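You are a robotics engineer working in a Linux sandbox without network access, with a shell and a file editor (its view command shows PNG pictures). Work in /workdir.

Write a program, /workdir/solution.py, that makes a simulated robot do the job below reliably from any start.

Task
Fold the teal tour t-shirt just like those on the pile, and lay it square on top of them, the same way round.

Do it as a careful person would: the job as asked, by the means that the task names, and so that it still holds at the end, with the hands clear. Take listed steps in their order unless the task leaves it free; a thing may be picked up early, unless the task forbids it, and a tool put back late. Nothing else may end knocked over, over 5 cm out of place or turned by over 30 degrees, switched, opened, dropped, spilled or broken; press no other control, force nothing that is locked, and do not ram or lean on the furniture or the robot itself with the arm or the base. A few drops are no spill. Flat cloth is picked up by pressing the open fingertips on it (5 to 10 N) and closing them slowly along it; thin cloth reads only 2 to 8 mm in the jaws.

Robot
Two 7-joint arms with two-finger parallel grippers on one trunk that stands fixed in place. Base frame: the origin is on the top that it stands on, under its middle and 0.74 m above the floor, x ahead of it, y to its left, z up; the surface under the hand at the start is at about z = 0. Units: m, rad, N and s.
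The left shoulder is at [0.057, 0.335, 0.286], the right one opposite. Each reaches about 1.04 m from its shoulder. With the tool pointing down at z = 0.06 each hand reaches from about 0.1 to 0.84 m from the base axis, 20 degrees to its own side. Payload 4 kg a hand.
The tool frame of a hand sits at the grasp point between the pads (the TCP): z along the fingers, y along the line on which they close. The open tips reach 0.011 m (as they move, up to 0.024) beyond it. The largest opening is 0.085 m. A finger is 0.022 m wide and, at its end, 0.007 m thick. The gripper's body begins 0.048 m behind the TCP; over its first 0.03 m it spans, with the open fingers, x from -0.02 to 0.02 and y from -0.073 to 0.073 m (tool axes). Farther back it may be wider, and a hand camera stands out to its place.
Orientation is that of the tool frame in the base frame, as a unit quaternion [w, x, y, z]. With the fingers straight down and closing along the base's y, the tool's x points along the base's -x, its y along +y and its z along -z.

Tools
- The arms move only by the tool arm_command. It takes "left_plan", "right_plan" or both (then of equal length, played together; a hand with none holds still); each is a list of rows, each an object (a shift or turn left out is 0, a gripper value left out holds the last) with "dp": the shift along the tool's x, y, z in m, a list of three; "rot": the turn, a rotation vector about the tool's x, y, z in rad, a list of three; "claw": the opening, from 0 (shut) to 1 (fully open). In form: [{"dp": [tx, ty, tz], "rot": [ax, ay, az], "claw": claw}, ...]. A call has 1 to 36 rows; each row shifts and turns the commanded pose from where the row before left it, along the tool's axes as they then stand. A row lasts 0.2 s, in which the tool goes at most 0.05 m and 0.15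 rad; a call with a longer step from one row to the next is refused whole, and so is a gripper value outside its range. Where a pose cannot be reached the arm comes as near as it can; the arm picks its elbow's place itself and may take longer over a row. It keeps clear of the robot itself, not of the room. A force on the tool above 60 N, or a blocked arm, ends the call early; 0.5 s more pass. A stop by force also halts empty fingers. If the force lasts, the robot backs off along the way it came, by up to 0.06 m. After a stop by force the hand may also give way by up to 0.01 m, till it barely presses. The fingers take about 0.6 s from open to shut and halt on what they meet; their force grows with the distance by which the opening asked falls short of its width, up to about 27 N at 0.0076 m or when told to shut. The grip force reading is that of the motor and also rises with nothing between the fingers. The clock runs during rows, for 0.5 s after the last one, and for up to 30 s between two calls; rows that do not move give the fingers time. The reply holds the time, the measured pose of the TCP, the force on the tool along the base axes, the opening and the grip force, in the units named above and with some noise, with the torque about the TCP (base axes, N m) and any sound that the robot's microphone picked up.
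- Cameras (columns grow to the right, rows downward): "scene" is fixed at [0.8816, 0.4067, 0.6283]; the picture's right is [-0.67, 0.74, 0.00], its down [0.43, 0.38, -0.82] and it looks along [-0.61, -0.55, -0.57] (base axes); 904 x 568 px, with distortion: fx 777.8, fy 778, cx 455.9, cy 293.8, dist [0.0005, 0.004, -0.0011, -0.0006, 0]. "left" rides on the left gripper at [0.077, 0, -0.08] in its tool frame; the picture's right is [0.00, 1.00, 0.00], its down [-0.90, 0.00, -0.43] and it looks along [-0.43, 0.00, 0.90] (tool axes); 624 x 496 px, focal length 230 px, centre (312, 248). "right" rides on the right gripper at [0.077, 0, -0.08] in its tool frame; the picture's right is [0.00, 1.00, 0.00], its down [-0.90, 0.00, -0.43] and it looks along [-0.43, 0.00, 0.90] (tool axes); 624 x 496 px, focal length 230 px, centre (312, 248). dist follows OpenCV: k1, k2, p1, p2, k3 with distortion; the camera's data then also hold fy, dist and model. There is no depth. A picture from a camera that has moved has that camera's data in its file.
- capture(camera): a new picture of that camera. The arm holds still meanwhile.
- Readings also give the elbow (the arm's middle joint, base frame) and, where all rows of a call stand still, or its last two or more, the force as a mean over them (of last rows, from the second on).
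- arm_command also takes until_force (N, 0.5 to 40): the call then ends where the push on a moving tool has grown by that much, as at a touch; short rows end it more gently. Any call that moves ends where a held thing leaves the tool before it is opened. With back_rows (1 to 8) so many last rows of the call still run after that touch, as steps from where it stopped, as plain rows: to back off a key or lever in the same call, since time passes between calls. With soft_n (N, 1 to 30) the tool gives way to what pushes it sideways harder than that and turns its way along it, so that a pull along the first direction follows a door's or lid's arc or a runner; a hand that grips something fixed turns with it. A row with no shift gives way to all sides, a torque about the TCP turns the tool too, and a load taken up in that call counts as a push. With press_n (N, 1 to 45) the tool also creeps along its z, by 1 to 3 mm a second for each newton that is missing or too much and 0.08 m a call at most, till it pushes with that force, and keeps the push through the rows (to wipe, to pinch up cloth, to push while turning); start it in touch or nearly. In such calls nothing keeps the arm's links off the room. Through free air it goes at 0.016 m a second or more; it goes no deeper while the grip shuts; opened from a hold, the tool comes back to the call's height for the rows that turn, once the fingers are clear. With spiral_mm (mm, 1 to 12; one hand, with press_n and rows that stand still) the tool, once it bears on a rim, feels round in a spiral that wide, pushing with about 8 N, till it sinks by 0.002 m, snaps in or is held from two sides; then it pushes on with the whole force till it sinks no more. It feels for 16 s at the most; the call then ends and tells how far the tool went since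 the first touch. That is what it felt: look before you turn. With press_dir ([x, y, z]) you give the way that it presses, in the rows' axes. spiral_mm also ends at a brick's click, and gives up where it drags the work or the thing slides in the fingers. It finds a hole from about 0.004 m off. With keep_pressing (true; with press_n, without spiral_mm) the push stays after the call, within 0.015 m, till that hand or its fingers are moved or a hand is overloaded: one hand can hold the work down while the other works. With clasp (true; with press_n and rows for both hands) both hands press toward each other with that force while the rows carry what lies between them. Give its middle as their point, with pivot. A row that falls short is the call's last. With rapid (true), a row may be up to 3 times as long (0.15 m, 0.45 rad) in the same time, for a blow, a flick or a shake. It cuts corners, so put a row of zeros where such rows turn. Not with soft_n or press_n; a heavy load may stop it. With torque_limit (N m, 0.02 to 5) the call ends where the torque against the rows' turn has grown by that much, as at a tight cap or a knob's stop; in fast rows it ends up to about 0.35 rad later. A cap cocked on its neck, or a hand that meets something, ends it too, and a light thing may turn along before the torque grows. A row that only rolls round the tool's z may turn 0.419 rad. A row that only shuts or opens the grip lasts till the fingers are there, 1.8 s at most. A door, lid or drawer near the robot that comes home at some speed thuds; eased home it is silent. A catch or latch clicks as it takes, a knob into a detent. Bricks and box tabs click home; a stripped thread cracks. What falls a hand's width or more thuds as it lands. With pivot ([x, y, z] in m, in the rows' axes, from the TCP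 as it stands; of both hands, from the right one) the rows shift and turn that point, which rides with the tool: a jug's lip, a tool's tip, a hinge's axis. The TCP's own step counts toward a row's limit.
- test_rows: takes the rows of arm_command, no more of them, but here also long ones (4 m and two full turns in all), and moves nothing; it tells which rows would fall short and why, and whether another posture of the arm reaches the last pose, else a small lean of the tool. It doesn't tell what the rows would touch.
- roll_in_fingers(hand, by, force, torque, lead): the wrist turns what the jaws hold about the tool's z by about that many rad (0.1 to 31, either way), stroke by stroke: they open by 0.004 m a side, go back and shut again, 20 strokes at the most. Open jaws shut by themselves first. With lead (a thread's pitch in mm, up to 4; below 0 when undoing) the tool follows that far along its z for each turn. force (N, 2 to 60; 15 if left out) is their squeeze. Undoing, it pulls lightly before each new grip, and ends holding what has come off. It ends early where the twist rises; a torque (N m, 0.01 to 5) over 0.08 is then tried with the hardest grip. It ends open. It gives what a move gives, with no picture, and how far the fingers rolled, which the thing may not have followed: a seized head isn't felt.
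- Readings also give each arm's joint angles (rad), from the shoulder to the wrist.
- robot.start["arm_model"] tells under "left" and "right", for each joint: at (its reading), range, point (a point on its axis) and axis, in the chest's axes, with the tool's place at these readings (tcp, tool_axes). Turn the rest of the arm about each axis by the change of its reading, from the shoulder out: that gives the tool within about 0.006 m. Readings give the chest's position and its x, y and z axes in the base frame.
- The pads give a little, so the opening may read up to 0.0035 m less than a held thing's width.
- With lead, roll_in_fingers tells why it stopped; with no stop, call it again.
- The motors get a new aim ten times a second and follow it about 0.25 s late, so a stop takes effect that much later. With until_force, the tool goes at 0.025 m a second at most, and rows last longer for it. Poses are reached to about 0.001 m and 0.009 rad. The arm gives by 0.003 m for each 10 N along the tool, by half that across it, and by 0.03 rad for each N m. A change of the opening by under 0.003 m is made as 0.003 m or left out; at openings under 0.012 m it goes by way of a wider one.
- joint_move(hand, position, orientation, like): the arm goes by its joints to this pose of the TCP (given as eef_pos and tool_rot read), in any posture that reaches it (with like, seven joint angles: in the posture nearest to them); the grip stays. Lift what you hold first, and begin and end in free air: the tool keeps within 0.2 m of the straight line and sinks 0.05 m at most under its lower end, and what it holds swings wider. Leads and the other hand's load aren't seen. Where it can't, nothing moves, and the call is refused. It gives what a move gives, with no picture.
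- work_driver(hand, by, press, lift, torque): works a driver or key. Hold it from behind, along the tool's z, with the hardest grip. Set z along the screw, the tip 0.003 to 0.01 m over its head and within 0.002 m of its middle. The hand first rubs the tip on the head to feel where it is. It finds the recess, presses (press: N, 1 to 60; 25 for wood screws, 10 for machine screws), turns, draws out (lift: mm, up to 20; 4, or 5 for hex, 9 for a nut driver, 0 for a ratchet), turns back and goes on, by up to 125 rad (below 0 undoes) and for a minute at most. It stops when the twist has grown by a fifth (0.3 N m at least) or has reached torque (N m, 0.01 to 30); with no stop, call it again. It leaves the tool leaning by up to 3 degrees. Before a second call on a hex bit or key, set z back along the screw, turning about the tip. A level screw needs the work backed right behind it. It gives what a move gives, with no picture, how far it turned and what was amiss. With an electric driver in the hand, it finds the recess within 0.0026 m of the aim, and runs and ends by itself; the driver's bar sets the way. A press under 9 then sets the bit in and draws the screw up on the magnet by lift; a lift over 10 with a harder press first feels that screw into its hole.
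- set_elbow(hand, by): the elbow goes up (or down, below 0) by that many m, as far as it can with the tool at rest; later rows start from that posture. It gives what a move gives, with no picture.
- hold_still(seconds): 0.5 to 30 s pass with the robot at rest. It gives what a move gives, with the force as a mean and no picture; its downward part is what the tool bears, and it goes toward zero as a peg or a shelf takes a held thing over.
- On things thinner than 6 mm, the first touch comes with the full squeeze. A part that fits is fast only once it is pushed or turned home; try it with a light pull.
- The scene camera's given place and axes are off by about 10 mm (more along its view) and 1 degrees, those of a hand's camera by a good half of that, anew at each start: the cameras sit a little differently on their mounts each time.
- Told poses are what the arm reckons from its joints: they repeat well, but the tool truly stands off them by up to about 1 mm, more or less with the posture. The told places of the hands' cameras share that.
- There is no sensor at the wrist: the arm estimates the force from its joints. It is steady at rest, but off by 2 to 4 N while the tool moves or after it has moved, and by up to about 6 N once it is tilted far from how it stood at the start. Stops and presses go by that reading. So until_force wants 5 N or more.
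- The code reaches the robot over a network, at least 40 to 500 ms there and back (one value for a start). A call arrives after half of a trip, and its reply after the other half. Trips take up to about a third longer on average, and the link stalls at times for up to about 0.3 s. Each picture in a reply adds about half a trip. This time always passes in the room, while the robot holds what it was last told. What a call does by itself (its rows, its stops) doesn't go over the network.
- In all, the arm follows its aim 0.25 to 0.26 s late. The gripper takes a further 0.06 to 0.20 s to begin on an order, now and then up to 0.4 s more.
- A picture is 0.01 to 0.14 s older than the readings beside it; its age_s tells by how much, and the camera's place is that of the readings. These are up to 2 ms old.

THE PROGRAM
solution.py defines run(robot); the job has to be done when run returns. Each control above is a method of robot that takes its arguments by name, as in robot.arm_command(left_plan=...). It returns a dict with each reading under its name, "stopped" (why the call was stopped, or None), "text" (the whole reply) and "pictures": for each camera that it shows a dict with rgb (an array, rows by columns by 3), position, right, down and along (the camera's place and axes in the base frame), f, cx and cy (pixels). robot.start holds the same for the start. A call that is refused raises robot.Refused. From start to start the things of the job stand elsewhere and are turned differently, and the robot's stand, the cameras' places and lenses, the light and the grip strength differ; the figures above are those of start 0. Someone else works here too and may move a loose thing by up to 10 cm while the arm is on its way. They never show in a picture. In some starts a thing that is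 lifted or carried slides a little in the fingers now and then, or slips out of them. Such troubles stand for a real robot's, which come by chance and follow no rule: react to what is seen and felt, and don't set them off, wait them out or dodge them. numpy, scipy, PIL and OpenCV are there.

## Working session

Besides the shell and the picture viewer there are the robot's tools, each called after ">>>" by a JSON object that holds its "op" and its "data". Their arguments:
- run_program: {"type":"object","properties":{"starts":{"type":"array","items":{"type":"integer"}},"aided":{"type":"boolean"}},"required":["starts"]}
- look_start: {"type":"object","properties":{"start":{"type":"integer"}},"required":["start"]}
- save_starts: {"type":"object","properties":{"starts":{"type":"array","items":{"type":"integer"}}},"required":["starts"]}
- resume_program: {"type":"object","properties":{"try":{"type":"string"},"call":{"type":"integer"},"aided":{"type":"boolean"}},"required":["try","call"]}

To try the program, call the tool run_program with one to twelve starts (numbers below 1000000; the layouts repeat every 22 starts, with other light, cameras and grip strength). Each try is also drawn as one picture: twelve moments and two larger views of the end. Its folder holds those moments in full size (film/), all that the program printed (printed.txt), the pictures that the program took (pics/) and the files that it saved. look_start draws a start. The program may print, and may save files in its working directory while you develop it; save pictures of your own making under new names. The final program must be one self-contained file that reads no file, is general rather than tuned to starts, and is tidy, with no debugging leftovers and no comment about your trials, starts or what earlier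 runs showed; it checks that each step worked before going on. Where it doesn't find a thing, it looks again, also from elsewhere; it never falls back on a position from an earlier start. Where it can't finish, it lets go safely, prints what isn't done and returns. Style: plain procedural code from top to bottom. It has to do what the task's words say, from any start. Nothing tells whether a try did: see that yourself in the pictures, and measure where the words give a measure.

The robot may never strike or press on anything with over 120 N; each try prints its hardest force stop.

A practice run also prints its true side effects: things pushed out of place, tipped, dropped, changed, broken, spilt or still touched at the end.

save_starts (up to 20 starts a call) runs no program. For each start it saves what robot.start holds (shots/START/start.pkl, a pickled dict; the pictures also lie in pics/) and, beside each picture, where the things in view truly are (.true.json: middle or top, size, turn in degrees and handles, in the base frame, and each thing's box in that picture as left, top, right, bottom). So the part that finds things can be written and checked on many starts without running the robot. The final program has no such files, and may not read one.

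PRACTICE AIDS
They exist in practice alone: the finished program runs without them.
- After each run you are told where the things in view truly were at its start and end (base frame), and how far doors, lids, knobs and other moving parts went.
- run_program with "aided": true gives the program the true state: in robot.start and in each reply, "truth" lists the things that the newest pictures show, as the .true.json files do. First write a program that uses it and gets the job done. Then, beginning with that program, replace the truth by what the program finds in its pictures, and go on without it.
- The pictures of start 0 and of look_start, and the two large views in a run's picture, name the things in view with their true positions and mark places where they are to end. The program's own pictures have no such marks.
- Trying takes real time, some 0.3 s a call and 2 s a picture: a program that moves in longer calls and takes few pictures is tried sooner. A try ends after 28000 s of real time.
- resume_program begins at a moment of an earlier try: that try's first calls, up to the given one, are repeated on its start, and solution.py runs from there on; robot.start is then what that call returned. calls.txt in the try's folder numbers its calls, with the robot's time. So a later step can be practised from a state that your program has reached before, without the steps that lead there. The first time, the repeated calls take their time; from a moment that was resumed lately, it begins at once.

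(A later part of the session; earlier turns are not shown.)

View /workdir/pics/t0.png

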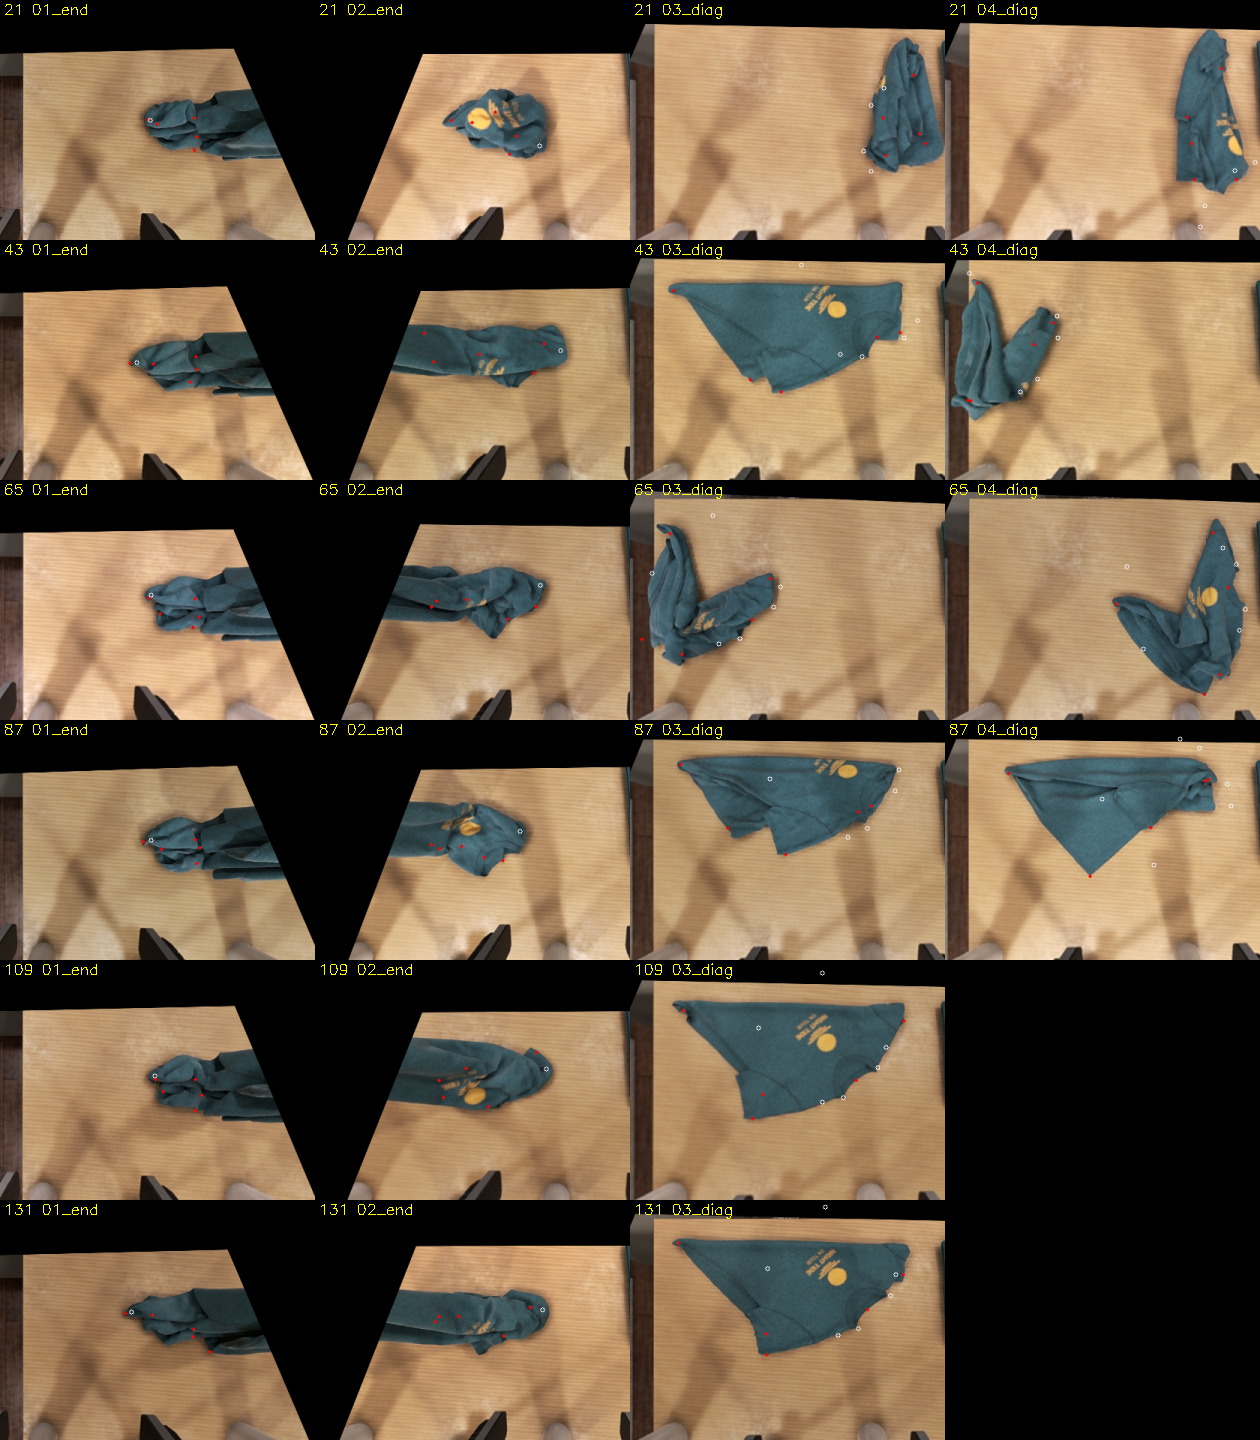

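View /workdir/pics/t1.png

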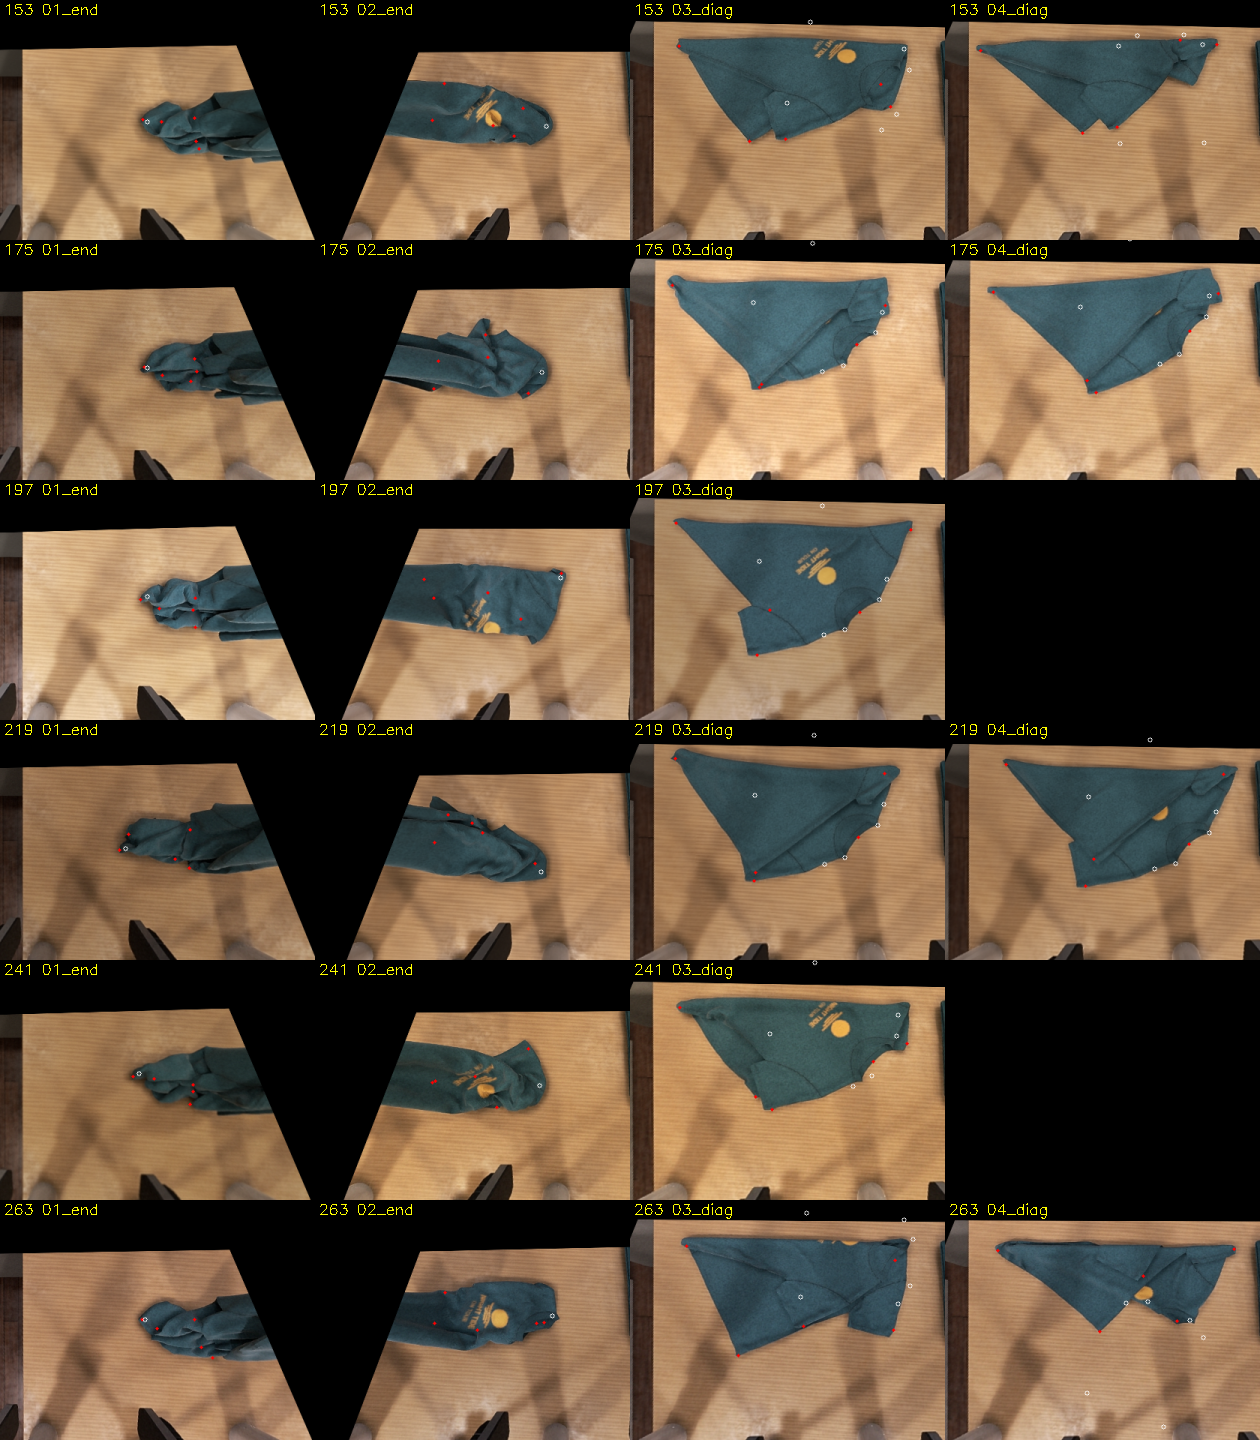

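```bash
cd /workdir; for k in 21 43 65; do echo == $k; grep -vE "^     (Q|L|T)" runs/013_start$k/log.txt | grep -v "^ wall" | grep -v "^jump" | cut -c1-210; done
```

```text
== 21
start wall 0 t 0.0  | l [0.457, -0.054, 0.359] F[0, 0, 0] g0.0851 | r [0.467, -0.576, 0.261] F[0, 0, 0] g0.0851
variant <function Robot.__getattr__.<locals>.call at 0x7ff09cbc0c20>
cal {'left': array([-0.00355041, -0.00146992, -0.00068986, -0.00859326,  0.00334707,
        0.00491294]), 'right': array([-0.00011425,  0.00339154,  0.00931392, -0.00596211,  0.0023149 ,
        0.00711859])}
up/1 wall 51 t 47.3  | l [0.42, 0.15, 0.52] F[-1, -1, 1] g0.0851 | r [0.42, -0.25, 0.52] F[1, -1, 1] g0.0851
over/3 wall 67 t 56.0  | l [0.36, 0.15, 0.5] F[1, 0, -2] g0.0851 | r [0.747, -0.398, 0.01] F[0, -1, 1] g0.0505
pinch/10 wall 110 t 59.2  | l [0.36, 0.15, 0.5] F[1, 0, -2] g0.0851 | r [0.749, -0.4, 0.006] F[0, -1, 7] g0.0080
park/4 wall 154 t 62.0  | l [0.301, 0.55, 0.451] F[0, 0, 0] g0.0851 | r [0.749, -0.399, 0.006] F[-1, -2, 8] g0.0080
raise/18 wall 220 t 66.3  | l [0.301, 0.55, 0.451] F[-1, 0, 0] g0.0851 | r [0.448, 0.181, 0.695] F[1, -4, -1] g0.0072
dip/11 wall 264 t 70.0  | l [0.301, 0.55, 0.451] F[-1, 0, 0] g0.0851 | r [0.451, -0.179, 0.319] F[1, 0, 0] g0.0072
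up/1 wall 282 t 71.6  | l [0.301, 0.55, 0.451] F[0, 0, 0] g0.0851 | r [0.451, -0.179, 0.319] F[1, 0, 0] g0.0072
over/3 wall 382 t 81.3  | l [0.447, -0.028, 0.01] F[1, 1, 0] g0.0452 | r [0.451, -0.179, 0.319] F[1, -1, 0] g0.0072
pinch/10 wall 418 t 84.0  | l [0.449, -0.028, 0.004] F[-1, -1, 6] g0.0087 | r [0.451, -0.179, 0.319] F[1, 0, 0] g0.0072
drop/7 wall 455 t 86.2  | l [0.449, -0.028, 0.004] F[-2, 0, 6] g0.0087 | r [0.3, -0.621, 0.452] F[1, 0, -1] g0.0600
raise/18 wall 474 t 87.7 stopped in row 4 (left hand): the held thing left the tool; the comman | l [0.449, -0.027, 0.252] F[0, -2, 1] g0.0000 | r [0.3, -0.62, 0.453] F[1, 0, -1] g0.0600
     ERR 0.603 time: 87.7
left_eef_pos: [0.4495, -0.0272, 0.276]
left_tool_rot: [0.001, 0.708, -0.706, -0.001]
left_contact_force: [-0.4, -1.8, 0.7]
left_wrist_torque: [0.21, 0.11, 0.04]
left_finger_gap: 0.0
left_gr
dip/23 wall 489 t 93.1  | l [0.45, 0.061, 0.411] F[-1, 0, 0] g0.0000 | r [0.301, -0.62, 0.453] F[1, 0, -1] g0.0600
up/1 wall 492 t 95.3  | l [0.45, 0.06, 0.411] F[-1, 0, 0] g0.0000 | r [0.3, -0.621, 0.453] F[0, 0, 0] g0.0851
over/3 wall 510 t 103.2  | l [0.45, 0.06, 0.411] F[-1, 0, 0] g0.0000 | r [0.363, -0.276, 0.011] F[1, 0, 1] g0.0452
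pinch/10 wall 551 t 105.9  | l [0.45, 0.06, 0.411] F[-1, 0, 0] g0.0000 | r [0.366, -0.275, 0.005] F[2, -2, 14] g0.0076
level/4 wall 581 t 107.4  | l [0.45, 0.061, 0.2] F[0, 0, -2] g0.0000 | r [0.366, -0.276, 0.199] F[2, -1, 0] g0.0076
hoist/9 wall 622 t 109.9  | l [0.484, 0.193, 0.5] F[0, -1, -2] g0.0000 | r [0.333, -0.408, 0.501] F[-1, 1, -3] g0.0072
stretch/5 wall 669 t 114.5  | l [0.507, 0.29, 0.5] F[0, 0, -1] g0.0000 | r [0.309, -0.505, 0.5] F[1, -1, -3] g0.0072
     WIDTH 0.819
  HELD [3, 3] [np.float64(0.841), np.float64(0.081)]
carry/14 wall 711 t 118.0  | l [0.221, 0.346, 0.469] F[-1, -1, 0] g0.0000 | r [0.22, -0.465, 0.47] F[0, -1, -2] g0.0072
lay/17 wall 785 t 122.9  | l [0.679, 0.347, 0.01] F[0, 0, -1] g0.0000 | r [0.68, -0.464, 0.013] F[0, -1, 5] g0.0072
open/5 wall 811 t 125.3  | l [0.699, 0.347, 0.061] F[1, -2, 0] g0.0399 | r [0.7, -0.464, 0.062] F[2, 0, -1] g0.0403
up/1 wall 814 t 127.6  | l [0.699, 0.347, 0.17] F[0, -1, 0] g0.0851 | r [0.699, -0.464, 0.17] F[1, 1, 0] g0.0851
  FRAME diag rms 0.0040 [0.422, -0.318, 4.557, 0.497, 1.02, 1.012] print None u -0.129 0.309 v 0.003 0.238 truth [[0.008, 0.173], [-0.022, 0.197], [-0.081, 0.077], [0.197, 0.123], [0.04, 0.045]] 0.073
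REFUSED right [ 0.37       -0.49        0.14832911] -1.570796326794536 it found no way there; nothing moved
over/3 wall 847 t 152.1  | l [0.594, -0.452, 0.023] F[0, 0, 3] g0.0403 | r [0.37, -0.49, 0.012] F[0, -3, 2] g0.0403
pinch/10 wall 891 t 154.7  | l [0.592, -0.453, 0.016] F[-3, 1, 6] g0.0065 | r [0.372, -0.49, 0.009] F[-2, 0, 24] g0.0087
     ERR 0.009 time: 154.7
left_eef_pos: [0.5823, -0.4383, 0.0319]
left_tool_rot: [0.114, 0.716, -0.573, 0.382]
left_contact_force: [-2.6, 1.1, 6.5]
left_wrist_torque: [-0.02, 0.22, 0.09]
left_finger_gap: 0.0065
lef
hoist/9 wall 943 t 157.8  | l [0.781, -0.423, 0.501] F[-10, -1, 2] g0.0068 | r [0.181, -0.522, 0.492] F[9, 0, -2] g0.0080
     ERR 0.010 time: 157.8
left_eef_pos: [0.7642, -0.4058, 0.4975]
left_tool_rot: [0.092, 0.509, -0.42, 0.746]
left_contact_force: [-10.1, -1.3, 1.5]
left_wrist_torque: [0.13, 0.67, 0.12]
left_finger_gap: 0.0068
lef
stretch/6 wall 959 t 159.2  | l [0.784, -0.424, 0.501] F[-14, -3, 2] g0.0076 | r [0.167, -0.525, 0.491] F[13, 3, -2] g0.0080
     WIDTH 0.625
  HELD [3, 1] [np.float64(0.073), np.float64(0.111)]
carry/14 wall 1005 t 162.8 stopped in row 7 (left hand): the held thing left the tool; the comman | l [0.559, -0.036, 0.477] F[0, 1, 1] g0.0000 | r [0.141, -0.507, 0.484] F[0, 0, -2] g0.0072
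     ERR 0.443 time: 162.8
left_eef_pos: [0.5514, -0.0303, 0.4995]
left_tool_rot: [0.054, 0.927, -0.317, 0.191]
left_contact_force: [0.5, 0.9, 0.8]
left_wrist_torque: [-0.06, 0.3, 0.08]
left_finger_gap: 0.0
left_gri
lay/27 wall 1081 t 169.8  | l [0.681, 0.249, 0.011] F[1, -1, -1] g0.0000 | r [0.681, -0.368, 0.015] F[-1, 0, 6] g0.0068
open/5 wall 1100 t 171.4  | l [0.7, 0.249, 0.061] F[0, 0, 0] g0.0399 | r [0.7, -0.367, 0.061] F[0, 0, 0] g0.0399
up/1 wall 1102 t 172.9  | l [0.701, 0.249, 0.17] F[-1, -1, 0] g0.0851 | r [0.699, -0.367, 0.171] F[2, -1, -1] g0.0851
  FRAME diag rms 0.0256 [0.222, -0.443, -2.276, 0.439, -1.183, 0.14] print None u -0.069 0.387 v -0.369 0.033 truth [[0.108, -0.235], [0.305, -0.254], [-0.034, -0.083], [0.052, -0.169], [0.057, 0.022]] 0.064
over/3 wall 1128 t 190.6  | l [0.623, -0.429, 0.026] F[1, 1, 3] g0.0399 | r [0.37, -0.367, 0.012] F[1, 2, 3] g0.0403
pinch/10 wall 1172 t 193.3  | l [0.622, -0.429, 0.016] F[-1, 0, 4] g0.0011 | r [0.371, -0.367, 0.007] F[0, 3, 19] g0.0068
over/5 wall 1205 t 195.0  | l [0.624, -0.429, 0.024] F[1, 0, 4] g0.0505 | r [0.37, -0.367, 0.007] F[0, 3, 19] g0.0068
pinch/7 wall 1356 t 202.8  | l [0.622, -0.428, 0.015] F[-1, 0, 6] g0.0030 | r [0.371, -0.367, 0.007] F[0, 3, 19] g0.0068
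hoist/9 wall 1422 t 206.7  | l [0.764, -0.471, 0.239] F[-15, 4, 5] g0.0042 | r [0.2, -0.327, 0.304] F[15, -5, -4] g0.0030
     ERR 0.264 time: 206.7
left_eef_pos: [0.7482, -0.4535, 0.2409]
left_tool_rot: [0.003, 0.492, -0.554, 0.672]
left_contact_force: [-14.7, 4.5, 4.7]
left_wrist_torque: [0.48, 1.05, -0.12]
left_finger_gap: 0.0042
le
stretch/6 wall 1461 t 210.1  | l [0.76, -0.474, 0.239] F[-18, 5, 5] g0.0027 | r [0.186, -0.323, 0.305] F[19, -6, -3] g0.0034
     WIDTH 0.594
  HELD [0, 2] [np.float64(0.121), np.float64(0.114)]
carry/14 wall 1508 t 215.0  | l [0.73, 0.236, 0.47] F[1, -7, -1] g0.0023 | r [0.728, -0.341, 0.453] F[0, 6, -1] g0.0030
     ERR 0.020 time: 215.0
left_eef_pos: [0.7185, 0.2377, 0.4905]
left_tool_rot: [0.054, 0.965, 0.072, 0.248]
left_contact_force: [1.2, -7.1, -0.6]
left_wrist_torque: [-0.15, 0.12, -0.07]
left_finger_gap: 0.0023
lef
lay/17 wall 1557 t 220.0  | l [0.272, 0.234, 0.014] F[0, -11, 1] g0.0023 | r [0.272, -0.352, 0.013] F[2, 11, 2] g0.0030
open/5 wall 1572 t 221.7  | l [0.249, 0.238, 0.063] F[0, -2, 0] g0.0403 | r [0.253, -0.357, 0.063] F[0, 0, 1] g0.0399
Traceback (most recent call last):
  File "solution.py", line 322, in run
    if v<4:
       ^^^
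TypeError: '<' not supported between instances of 'function' and 'int'

== 43
start wall 0 t 0.0  | l [0.538, -0.078, 0.279] F[0, 0, 0] g0.0852 | r [0.39, -0.586, 0.286] F[0, 0, 0] g0.0852
variant <function Robot.__getattr__.<locals>.call at 0x7f4ae2344c20>
cal {'left': array([-5.62654241e-03, -2.21908496e-03, -9.38390122e-05, -1.85921880e-03,
       -4.05301604e-03, -1.34831449e-02]), 'right': array([ 0.00099712,  0.00224792, -0.00122645,  0.00501475,  0.00964146,
        0.00228711])}
up/1 wall 52 t 49.9  | l [0.42, 0.15, 0.521] F[-1, -2, 1] g0.0852 | r [0.42, -0.25, 0.521] F[0, 1, 2] g0.0852
over/3 wall 71 t 59.4  | l [0.36, 0.15, 0.5] F[1, -1, 1] g0.0852 | r [0.748, -0.399, 0.009] F[2, 0, 3] g0.0503
pinch/10 wall 116 t 62.1  | l [0.36, 0.15, 0.5] F[1, -1, 0] g0.0852 | r [0.748, -0.399, 0.005] F[1, 1, 7] g0.0065
park/4 wall 166 t 65.2  | l [0.301, 0.549, 0.451] F[2, -1, 1] g0.0852 | r [0.748, -0.399, 0.005] F[1, 2, 7] g0.0065
raise/18 wall 236 t 69.7  | l [0.301, 0.549, 0.451] F[2, 0, 0] g0.0852 | r [0.448, 0.178, 0.698] F[1, -4, -1] g0.0060
dip/11 wall 275 t 72.9  | l [0.301, 0.549, 0.451] F[2, 0, 0] g0.0852 | r [0.453, -0.182, 0.321] F[3, -1, 0] g0.0056
up/1 wall 291 t 74.7  | l [0.3, 0.55, 0.451] F[2, -1, 1] g0.0852 | r [0.453, -0.181, 0.322] F[3, -1, 0] g0.0056
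over/3 wall 374 t 83.8  | l [0.44, 0.016, 0.01] F[1, 0, 2] g0.0452 | r [0.453, -0.181, 0.322] F[2, -1, 0] g0.0056
pinch/10 wall 403 t 86.6  | l [0.44, 0.016, 0.002] F[-1, -3, 5] g0.0044 | r [0.453, -0.181, 0.322] F[2, -1, 0] g0.0056
drop/7 wall 450 t 89.7  | l [0.44, 0.016, 0.002] F[0, -4, 4] g0.0044 | r [0.302, -0.619, 0.45] F[2, 0, 0] g0.0604
raise/18 wall 516 t 94.5  | l [0.448, -0.299, 0.789] F[-4, 1, 1] g0.0044 | r [0.302, -0.62, 0.45] F[2, 1, 0] g0.0604
dip/11 wall 548 t 97.6  | l [0.451, 0.06, 0.41] F[1, -1, 0] g0.0044 | r [0.302, -0.62, 0.45] F[2, 1, 0] g0.0604
up/1 wall 564 t 99.8  | l [0.452, 0.06, 0.41] F[1, -1, 0] g0.0044 | r [0.301, -0.62, 0.45] F[2, 1, 0] g0.0852
over/3 wall 648 t 111.0  | l [0.452, 0.06, 0.41] F[1, 0, 1] g0.0044 | r [0.48, -0.346, 0.01] F[1, 1, 1] g0.0452
pinch/10 wall 676 t 113.8  | l [0.452, 0.06, 0.41] F[1, 0, 1] g0.0044 | r [0.481, -0.345, 0.003] F[0, -1, 8] g0.0053
level/3 wall 696 t 115.3  | l [0.452, 0.06, 0.2] F[2, -1, 2] g0.0044 | r [0.48, -0.345, 0.201] F[1, 2, 0] g0.0044
hoist/9 wall 726 t 118.0  | l [0.445, 0.167, 0.5] F[-1, -1, -2] g0.0044 | r [0.489, -0.452, 0.499] F[1, 2, -1] g0.0044
stretch/6 wall 760 t 122.3 stopped in row 6 (left hand): the force on the tool changed by as much | l [0.439, 0.243, 0.499] F[0, -4, 0] g0.0044 | r [0.495, -0.529, 0.499] F[1, 3, 0] g0.0044
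     WIDTH 0.774
  HELD [1, 3] [np.float64(0.02), np.float64(0.161)]
carry/14 wall 789 t 125.8  | l [0.22, 0.323, 0.469] F[1, -4, 1] g0.0044 | r [0.22, -0.444, 0.47] F[2, 3, 0] g0.0044
lay/17 wall 836 t 131.4  | l [0.682, 0.323, 0.013] F[-1, -3, 2] g0.0044 | r [0.68, -0.442, 0.011] F[1, 3, 2] g0.0048
open/5 wall 849 t 133.4  | l [0.703, 0.324, 0.064] F[0, 0, 0] g0.0405 | r [0.7, -0.443, 0.061] F[0, 0, 2] g0.0408
up/1 wall 850 t 135.1  | l [0.702, 0.323, 0.17] F[1, -1, 2] g0.0852 | r [0.701, -0.443, 0.171] F[1, 0, 1] g0.0852
  FRAME diag rms 0.0092 [0.492, -0.369, 0.412, -0.141, 2.816, 0.843] print None u -0.141 0.570 v -0.016 0.465 truth [[0.449, 0.076], [0.566, 0.452], [0.372, -0.0], [-0.072, 0.022], [0.005, 0.038]] 0.029
over/3 wall 877 t 160.2  | l [0.681, 0.311, 0.01] F[0, -1, 2] g0.0408 | r [0.549, -0.41, 0.01] F[2, 0, 0] g0.0396
pinch/10 wall 900 t 163.1  | l [0.681, 0.31, -0.0] F[1, -1, 2] g0.0044 | r [0.551, -0.41, 0.003] F[2, 2, 3] g0.0048
hoist/9 wall 931 t 166.1  | l [0.682, 0.311, 0.5] F[-2, -3, 2] g0.0044 | r [0.552, -0.41, 0.498] F[3, 1, 0] g0.0044
stretch/5 wall 965 t 169.2 stopped in row 4 (right hand): the held thing left the tool; the comma | l [0.692, 0.371, 0.501] F[0, -4, 1] g0.0044 | r [0.541, -0.469, 0.498] F[1, 2, 2] g0.0000
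     WIDTH 0.854
  HELD [1, 3] [np.float64(0.018), np.float64(0.668)]
carry/14 wall 997 t 172.8  | l [0.22, 0.364, 0.47] F[2, -1, 1] g0.0044 | r [0.22, -0.483, 0.471] F[3, 1, 0] g0.0000
lay/17 wall 1050 t 178.4  | l [0.68, 0.364, 0.012] F[-1, -1, 0] g0.0044 | r [0.678, -0.48, 0.009] F[1, 1, 2] g0.0000
open/5 wall 1066 t 180.4  | l [0.7, 0.364, 0.062] F[1, 0, 0] g0.0405 | r [0.698, -0.48, 0.059] F[2, 2, 2] g0.0399
up/1 wall 1067 t 182.1  | l [0.7, 0.363, 0.17] F[2, -2, 2] g0.0852 | r [0.697, -0.481, 0.171] F[1, 0, 2] g0.0852
  FRAME diag rms 0.0072 [0.453, 0.13, 1.118, 0.396, 0.745, 0.985] print None u -0.146 0.288 v 0.015 0.328 truth [[0.241, 0.181], [-0.124, 0.322], [0.24, 0.17], [-0.113, 0.038], [-0.02, 0.063]] 0.061
over/3 wall 1098 t 204.9  | l [0.686, 0.358, 0.011] F[1, -1, 4] g0.0399 | r [0.568, 0.134, 0.01] F[0, 2, 3] g0.0408
pinch/10 wall 1141 t 208.1  | l [0.687, 0.358, 0.003] F[3, -1, 3] g0.0048 | r [0.57, 0.136, 0.009] F[0, 0, 10] g0.0104
     ERR 0.008 time: 208.1
left_eef_pos: [0.6873, 0.3576, 0.027]
left_tool_rot: [0.001, 0.982, 0.187, 0.002]
left_contact_force: [2.6, -1.3, 3.2]
left_wrist_torque: [0.01, 0.58, -0.15]
left_finger_gap: 0.0048
left_g
hoist/9 wall 1194 t 211.2  | l [0.774, 0.519, 0.498] F[-3, -2, -1] g0.0044 | r [0.486, -0.025, 0.494] F[0, 0, -1] g0.0092
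stretch/6 wall 1237 t 214.8 stopped in row 5 (right hand): the force on the tool changed by as muc | l [0.801, 0.571, 0.498] F[-4, -3, 1] g0.0048 | r [0.458, -0.076, 0.494] F[3, 1, 0] g0.0095
     WIDTH 0.732
  HELD [1, 3] [np.float64(0.02), np.float64(0.016)]
carry/14 wall 1297 t 219.0  | l [0.22, 0.304, 0.468] F[2, -4, 1] g0.0044 | r [0.22, -0.423, 0.47] F[0, 4, 0] g0.0088
lay/17 wall 1374 t 224.4  | l [0.678, 0.301, 0.011] F[0, -3, 2] g0.0044 | r [0.678, -0.42, 0.012] F[0, 2, 5] g0.0088
open/5 wall 1394 t 226.2  | l [0.698, 0.3, 0.062] F[0, 0, 1] g0.0405 | r [0.697, -0.421, 0.061] F[-1, 1, 1] g0.0399
Traceback (most recent call last):
  File "solution.py", line 322, in run
    if v<4:
       ^^^
TypeError: '<' not supported between instances of 'function' and 'int'

== 65
start wall 0 t 0.0  | l [0.544, -0.005, 0.267] F[0, 0, 0] g0.0853 | r [0.37, -0.506, 0.322] F[0, 0, 0] g0.0853
variant <function Robot.__getattr__.<locals>.call at 0x7fe96aa84c20>
cal {'left': array([ 0.00077231,  0.00335087, -0.00089428, -0.00180133,  0.00023516,
        0.00106009]), 'right': array([-0.00141112, -0.00281665, -0.00589444,  0.00618481, -0.00375777,
        0.01799058])}
up/1 wall 54 t 49.7  | l [0.42, 0.15, 0.52] F[0, -1, -1] g0.0853 | r [0.42, -0.25, 0.521] F[0, 0, 1] g0.0853
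over/3 wall 74 t 58.9  | l [0.36, 0.15, 0.5] F[0, -1, 0] g0.0853 | r [0.747, -0.4, 0.01] F[0, 0, 4] g0.0505
pinch/10 wall 118 t 61.7  | l [0.36, 0.15, 0.5] F[0, 0, 0] g0.0853 | r [0.749, -0.399, 0.005] F[-1, -1, 9] g0.0073
park/4 wall 160 t 64.6  | l [0.301, 0.549, 0.45] F[0, -1, 0] g0.0853 | r [0.748, -0.399, 0.005] F[1, -1, 9] g0.0073
raise/18 wall 224 t 69.0  | l [0.301, 0.549, 0.45] F[0, -1, 0] g0.0853 | r [0.45, 0.179, 0.697] F[-1, -5, 3] g0.0065
dip/11 wall 271 t 72.8  | l [0.301, 0.549, 0.45] F[0, -1, 0] g0.0853 | r [0.451, -0.181, 0.32] F[0, 1, 1] g0.0065
up/1 wall 288 t 74.5  | l [0.3, 0.55, 0.449] F[0, -1, 0] g0.0853 | r [0.451, -0.181, 0.32] F[0, 1, 1] g0.0065
over/3 wall 382 t 84.7  | l [0.464, -0.031, 0.01] F[1, -1, 0] g0.0451 | r [0.451, -0.181, 0.321] F[-1, 1, 1] g0.0065
pinch/10 wall 411 t 87.4  | l [0.465, -0.03, 0.003] F[0, -1, 3] g0.0076 | r [0.451, -0.181, 0.321] F[0, 1, 1] g0.0065
drop/7 wall 444 t 89.8  | l [0.466, -0.03, 0.003] F[0, -1, 3] g0.0076 | r [0.3, -0.619, 0.452] F[1, 2, 2] g0.0605
raise/18 wall 507 t 94.6  | l [0.453, -0.299, 0.788] F[0, 2, -1] g0.0043 | r [0.3, -0.619, 0.451] F[1, 0, 1] g0.0605
dip/11 wall 541 t 97.7  | l [0.45, 0.061, 0.409] F[0, -2, -1] g0.0043 | r [0.3, -0.619, 0.452] F[1, 0, 1] g0.0605
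up/1 wall 556 t 99.9  | l [0.45, 0.06, 0.41] F[0, -2, -1] g0.0043 | r [0.301, -0.62, 0.451] F[0, -1, 1] g0.0853
over/3 wall 629 t 110.1  | l [0.45, 0.06, 0.41] F[0, -2, -1] g0.0043 | r [0.497, -0.277, 0.01] F[0, -2, 2] g0.0451
pinch/10 wall 657 t 112.8  | l [0.45, 0.06, 0.41] F[0, -2, -1] g0.0043 | r [0.499, -0.276, 0.005] F[1, -1, 9] g0.0081
level/3 wall 680 t 114.3  | l [0.45, 0.06, 0.201] F[0, -1, 0] g0.0043 | r [0.498, -0.277, 0.201] F[0, 0, 0] g0.0076
hoist/9 wall 711 t 117.1  | l [0.431, 0.198, 0.499] F[0, -2, -3] g0.0043 | r [0.521, -0.416, 0.5] F[0, 0, 0] g0.0073
stretch/6 wall 754 t 121.3 stopped in row 6 (right hand): the held thing left the tool; the comma | l [0.417, 0.289, 0.5] F[0, -2, -2] g0.0043 | r [0.533, -0.506, 0.499] F[0, 0, 1] g0.0059
     WIDTH 0.803
  HELD [1, 3] [np.float64(0.01), np.float64(0.628)]
carry/14 wall 785 t 124.9  | l [0.22, 0.338, 0.47] F[1, -2, -2] g0.0043 | r [0.219, -0.458, 0.47] F[1, -1, 1] g0.0000
lay/17 wall 838 t 130.4  | l [0.68, 0.338, 0.012] F[-2, -2, 2] g0.0043 | r [0.681, -0.459, 0.012] F[0, 0, 1] g0.0000
open/5 wall 851 t 132.2  | l [0.699, 0.339, 0.061] F[1, -2, -1] g0.0405 | r [0.7, -0.46, 0.062] F[0, -2, 0] g0.0400
up/1 wall 856 t 133.2  | l [0.7, 0.338, 0.171] F[0, -2, 0] g0.0853 | r [0.7, -0.461, 0.17] F[1, -1, 0] g0.0853
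  FRAME diag rms 0.0037 [0.372, 0.051, 0.755, 0.386, 0.795, 0.974] print None u -0.145 0.303 v 0.006 0.445 truth [[0.317, 0.222], [0.005, 0.415], [0.254, 0.094], [-0.134, 0.076], [0.004, 0.018]] 0.067
over/3 wall 882 t 152.5  | l [0.656, 0.327, 0.011] F[0, -2, 2] g0.0397 | r [0.504, 0.016, 0.011] F[0, -2, 3] g0.0408
pinch/10 wall 909 t 155.2  | l [0.659, 0.323, 0.008] F[3, -2, 10] g0.0081 | r [0.507, 0.021, 0.007] F[1, 0, 10] g0.0092
     ERR 0.009 time: 155.2
left_eef_pos: [0.659, 0.3236, 0.0322]
left_tool_rot: [0.005, 0.926, 0.379, 0.004]
left_contact_force: [2.6, -1.7, 10.0]
left_wrist_torque: [0.08, 0.08, 0.04]
left_finger_gap: 0.0081
left_g
hoist/9 wall 932 t 157.2 stopped in row 4 (left hand): the held thing left the tool; the comman | l [0.7, 0.411, 0.169] F[0, -1, 0] g0.0000 | r [0.462, -0.067, 0.172] F[0, 0, 0] g0.0089
     ERR 0.334 time: 157.2
left_eef_pos: [0.6999, 0.4112, 0.193]
left_tool_rot: [-0.004, 0.928, 0.374, -0.003]
left_contact_force: [-0.5, -1.0, 0.0]
left_wrist_torque: [0.13, 0.06, 0.04]
left_finger_gap: 0.0
left_gr
stretch/5 wall 988 t 163.5  | l [0.742, 0.501, 0.168] F[-1, -2, 0] g0.0000 | r [0.419, -0.157, 0.172] F[-1, 1, 0] g0.0089
     WIDTH 0.732
  HELD [1, 3] [np.float64(0.211), np.float64(0.029)]
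carry/14 wall 1030 t 167.6  | l [0.224, 0.303, 0.474] F[1, -1, -1] g0.0000 | r [0.219, -0.422, 0.47] F[0, 0, 1] g0.0084
lay/17 wall 1091 t 172.9  | l [0.683, 0.302, 0.012] F[0, -2, 0] g0.0000 | r [0.681, -0.42, 0.012] F[-1, 0, 4] g0.0089
open/5 wall 1106 t 174.8  | l [0.701, 0.302, 0.063] F[0, -2, -1] g0.0400 | r [0.7, -0.421, 0.061] F[0, 0, 1] g0.0408
up/1 wall 1108 t 176.3  | l [0.702, 0.302, 0.17] F[1, -1, 0] g0.0853 | r [0.701, -0.42, 0.17] F[1, -2, 2] g0.0853
  FRAME diag rms 0.0085 [0.493, -0.513, 1.764, 0.315, 0.115, 0.772] print None u -0.233 0.326 v -0.001 0.424 truth [[0.329, 0.188], [-0.023, 0.418], [0.274, 0.125], [-0.194, 0.056], [-0.006, 0.044]] 0.061
over/3 wall 1141 t 195.8  | l [0.429, -0.116, 0.011] F[0, -1, 1] g0.0405 | r [0.657, -0.432, 0.011] F[-2, 0, 2] g0.0389
pinch/10 wall 1190 t 199.0  | l [0.43, -0.118, 0.005] F[1, -2, 7] g0.0073 | r [0.658, -0.432, 0.007] F[-2, 1, 12] g0.0111
hoist/9 wall 1240 t 202.0  | l [0.364, -0.026, 0.496] F[1, 0, -1] g0.0051 | r [0.726, -0.525, 0.492] F[-1, -1, 1] g0.0097
stretch/6 wall 1281 t 204.7 stopped in row 3 (right hand): the force on the tool changed by as muc | l [0.341, 0.005, 0.496] F[2, -4, -2] g0.0041 | r [0.748, -0.553, 0.492] F[-3, 1, 3] g0.0100
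     WIDTH 0.691
  HELD [1, 3] [np.float64(0.023), np.float64(0.024)]
carry/14 wall 1341 t 208.5  | l [0.22, 0.282, 0.471] F[2, -4, -1] g0.0041 | r [0.22, -0.402, 0.469] F[0, 3, 0] g0.0097
lay/17 wall 1417 t 213.8  | l [0.679, 0.279, 0.013] F[-1, -3, 2] g0.0041 | r [0.681, -0.399, 0.012] F[-2, 0, 4] g0.0097
open/5 wall 1437 t 215.5  | l [0.699, 0.28, 0.061] F[-1, -1, -1] g0.0400 | r [0.699, -0.4, 0.061] F[0, 0, 1] g0.0405
Traceback (most recent call last):
  File "solution.py", line 322, in run
    if v<4:
       ^^^
TypeError: '<' not supported between instances of 'function' and 'int'
```

```bash
cd /workdir; grep -vE "^     (Q|L|T)" runs/013_start197/log.txt | cut -c1-170
```

```text
start wall 0 t 0.0  | l [0.459, -0.031, 0.358] F[0, 0, 0] g0.0851 | r [0.406, -0.633, 0.248] F[0, 0, 0] g0.0851
variant <function Robot.__getattr__.<locals>.call at 0x7f35fc1acc20>
jump wall 3 t 4.4  | l [0.45, 0.17, 0.38] F[0, -1, 1] g0.0851 | r [0.406, -0.633, 0.248] F[0, 0, 0] g0.0851
jump wall 12 t 16.0  | l [0.45, 0.17, 0.38] F[0, -1, 1] g0.0851 | r [0.449, -0.27, 0.38] F[0, -1, -1] g0.0851
jump wall 20 t 24.9  | l [0.5, 0.12, 0.3] F[0, 1, 1] g0.0851 | r [0.449, -0.27, 0.38] F[0, -1, -1] g0.0851
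jump wall 27 t 33.1  | l [0.5, 0.12, 0.3] F[0, 1, 1] g0.0851 | r [0.5, -0.22, 0.3] F[0, 0, 0] g0.0851
jump wall 33 t 37.3  | l [0.299, 0.19, 0.6] F[1, -1, 0] g0.0851 | r [0.5, -0.22, 0.3] F[0, 0, 0] g0.0851
jump wall 37 t 41.2  | l [0.3, 0.19, 0.6] F[1, -1, 0] g0.0851 | r [0.3, -0.29, 0.6] F[1, 1, -1] g0.0851
jump wall 43 t 44.0  | l [0.42, 0.15, 0.52] F[0, 1, 2] g0.0851 | r [0.3, -0.29, 0.6] F[1, 1, -1] g0.0851
jump wall 45 t 46.0  | l [0.42, 0.15, 0.52] F[0, 1, 2] g0.0851 | r [0.42, -0.25, 0.519] F[0, 0, -1] g0.0851
cal {'left': array([-0.00109006,  0.00315442,  0.00287383,  0.00405091,  0.01031117,
        0.00417073]), 'right': array([-0.00272748, -0.0054319 , -0.00104092, -0.00286261,  0.00205712,
        0.00381102])}
up/1 wall 53 t 49.8  | l [0.42, 0.15, 0.521] F[0, 1, 3] g0.0851 | r [0.42, -0.251, 0.52] F[-1, 0, -2] g0.0851
jump wall 54 t 51.4  | l [0.36, 0.15, 0.5] F[2, 0, 1] g0.0851 | r [0.42, -0.25, 0.52] F[-1, 0, -2] g0.0851
jump wall 57 t 53.0  | l [0.36, 0.15, 0.5] F[2, 0, 1] g0.0851 | r [0.36, -0.25, 0.5] F[0, -1, 1] g0.0851
jump wall 63 t 58.1  | l [0.36, 0.15, 0.5] F[0, 0, -1] g0.0851 | r [0.747, -0.399, 0.147] F[0, 1, 1] g0.0851
over/3 wall 75 t 59.6  | l [0.36, 0.15, 0.5] F[0, 0, -1] g0.0851 | r [0.747, -0.398, 0.009] F[0, 0, 1] g0.0505
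pinch/10 wall 115 t 62.5  | l [0.36, 0.15, 0.5] F[0, 0, -1] g0.0851 | r [0.749, -0.4, 0.005] F[0, 1, 5] g0.0076
park/4 wall 153 t 65.5  | l [0.301, 0.55, 0.452] F[-1, 0, 2] g0.0851 | r [0.749, -0.4, 0.005] F[0, 0, 6] g0.0076
raise/18 wall 219 t 69.9  | l [0.301, 0.549, 0.452] F[-1, 1, 1] g0.0851 | r [0.451, 0.182, 0.696] F[0, 2, -2] g0.0068
dip/11 wall 265 t 73.6  | l [0.301, 0.549, 0.452] F[-1, 1, 1] g0.0851 | r [0.453, -0.18, 0.321] F[1, 2, -2] g0.0068
up/1 wall 284 t 75.4  | l [0.301, 0.55, 0.452] F[0, 0, 1] g0.0851 | r [0.453, -0.18, 0.321] F[1, 2, -2] g0.0068
jump wall 326 t 79.6  | l [0.35, 0.239, 0.36] F[0, 1, 3] g0.0851 | r [0.453, -0.18, 0.321] F[1, 2, -2] g0.0068
jump wall 367 t 84.1  | l [0.459, -0.018, 0.147] F[0, 2, 2] g0.0851 | r [0.453, -0.18, 0.321] F[1, 2, -2] g0.0068
over/3 wall 380 t 85.6  | l [0.46, -0.017, 0.011] F[-1, 0, 2] g0.0452 | r [0.453, -0.18, 0.321] F[1, 2, -2] g0.0068
pinch/10 wall 410 t 88.4  | l [0.46, -0.019, 0.004] F[-3, 2, 8] g0.0076 | r [0.453, -0.18, 0.321] F[1, 2, -2] g0.0068
drop/7 wall 449 t 91.4  | l [0.46, -0.019, 0.004] F[-2, 2, 8] g0.0076 | r [0.3, -0.618, 0.452] F[0, 1, -1] g0.0604
raise/18 wall 516 t 96.3  | l [0.451, -0.302, 0.785] F[-2, 1, 0] g0.0042 | r [0.3, -0.619, 0.452] F[0, 1, -2] g0.0604
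dip/11 wall 549 t 99.5  | l [0.451, 0.06, 0.409] F[-2, 0, 2] g0.0034 | r [0.3, -0.619, 0.452] F[0, 1, -2] g0.0604
up/1 wall 567 t 101.7  | l [0.451, 0.059, 0.41] F[-2, 0, 2] g0.0034 | r [0.3, -0.62, 0.452] F[1, 0, 0] g0.0851
jump wall 597 t 105.2  | l [0.451, 0.059, 0.41] F[-2, 0, 2] g0.0034 | r [0.349, -0.36, 0.36] F[0, 0, 1] g0.0851
jump wall 641 t 110.2  | l [0.451, 0.059, 0.41] F[-2, 0, 2] g0.0034 | r [0.523, -0.344, 0.148] F[1, 0, -1] g0.0851
over/3 wall 654 t 111.7  | l [0.451, 0.059, 0.41] F[-2, 0, 2] g0.0034 | r [0.522, -0.344, 0.01] F[0, 0, -1] g0.0452
pinch/10 wall 683 t 114.5  | l [0.451, 0.059, 0.41] F[-2, 0, 2] g0.0034 | r [0.524, -0.344, 0.002] F[1, 0, 2] g0.0061
level/3 wall 709 t 116.8  | l [0.451, 0.06, 0.201] F[0, 0, 3] g0.0034 | r [0.524, -0.344, 0.201] F[0, 1, -2] g0.0061
hoist/9 wall 745 t 120.2  | l [0.433, 0.164, 0.499] F[-2, -1, 0] g0.0034 | r [0.541, -0.448, 0.5] F[1, 1, -3] g0.0061
stretch/6 wall 790 t 125.5 stopped in row 6 (right hand): the force on the tool changed by as muc | l [0.417, 0.253, 0.499] F[0, -3, 1] g0.0034 | r [0.558, -0.536, 0.5] F
     WIDTH 0.802
  HELD [1, 3] [np.float64(0.018), np.float64(0.015)]
carry/14 wall 818 t 129.0  | l [0.22, 0.338, 0.47] F[-1, -4, 1] g0.0034 | r [0.219, -0.458, 0.469] F[1, 3, -1] g0.0061
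lay/17 wall 866 t 134.6  | l [0.678, 0.333, 0.012] F[-2, -3, 4] g0.0042 | r [0.68, -0.454, 0.011] F[0, 3, -1] g0.0061
open/5 wall 883 t 136.5  | l [0.698, 0.333, 0.06] F[-2, 1, 2] g0.0399 | r [0.7, -0.456, 0.062] F[0, 1, -2] g0.0399
up/1 wall 884 t 138.3  | l [0.698, 0.333, 0.171] F[-1, 0, 2] g0.0851 | r [0.7, -0.455, 0.17] F[1, -1, -2] g0.0851
jump wall 890 t 144.6  | l [0.36, 0.15, 0.5] F[0, -1, 1] g0.0851 | r [0.7, -0.455, 0.169] F[1, -1, -2] g0.0851
jump wall 892 t 148.2  | l [0.36, 0.15, 0.5] F[0, -1, 1] g0.0851 | r [0.359, -0.25, 0.5] F[2, 1, -2] g0.0851
  FRAME diag rms 0.0025 [0.395, -0.301, 0.69, 0.398, 0.496, 0.914] print ([0.404, -0.298], np.float64(0.747)) u -0.327 0.371 v -0.003 0.644 truth [[0.221, 0.214], [0.265,
Traceback (most recent call last):
  File "solution.py", line 322, in run
    if v<4:
       ^^^
TypeError: '<' not supported between instances of 'function' and 'int'
```

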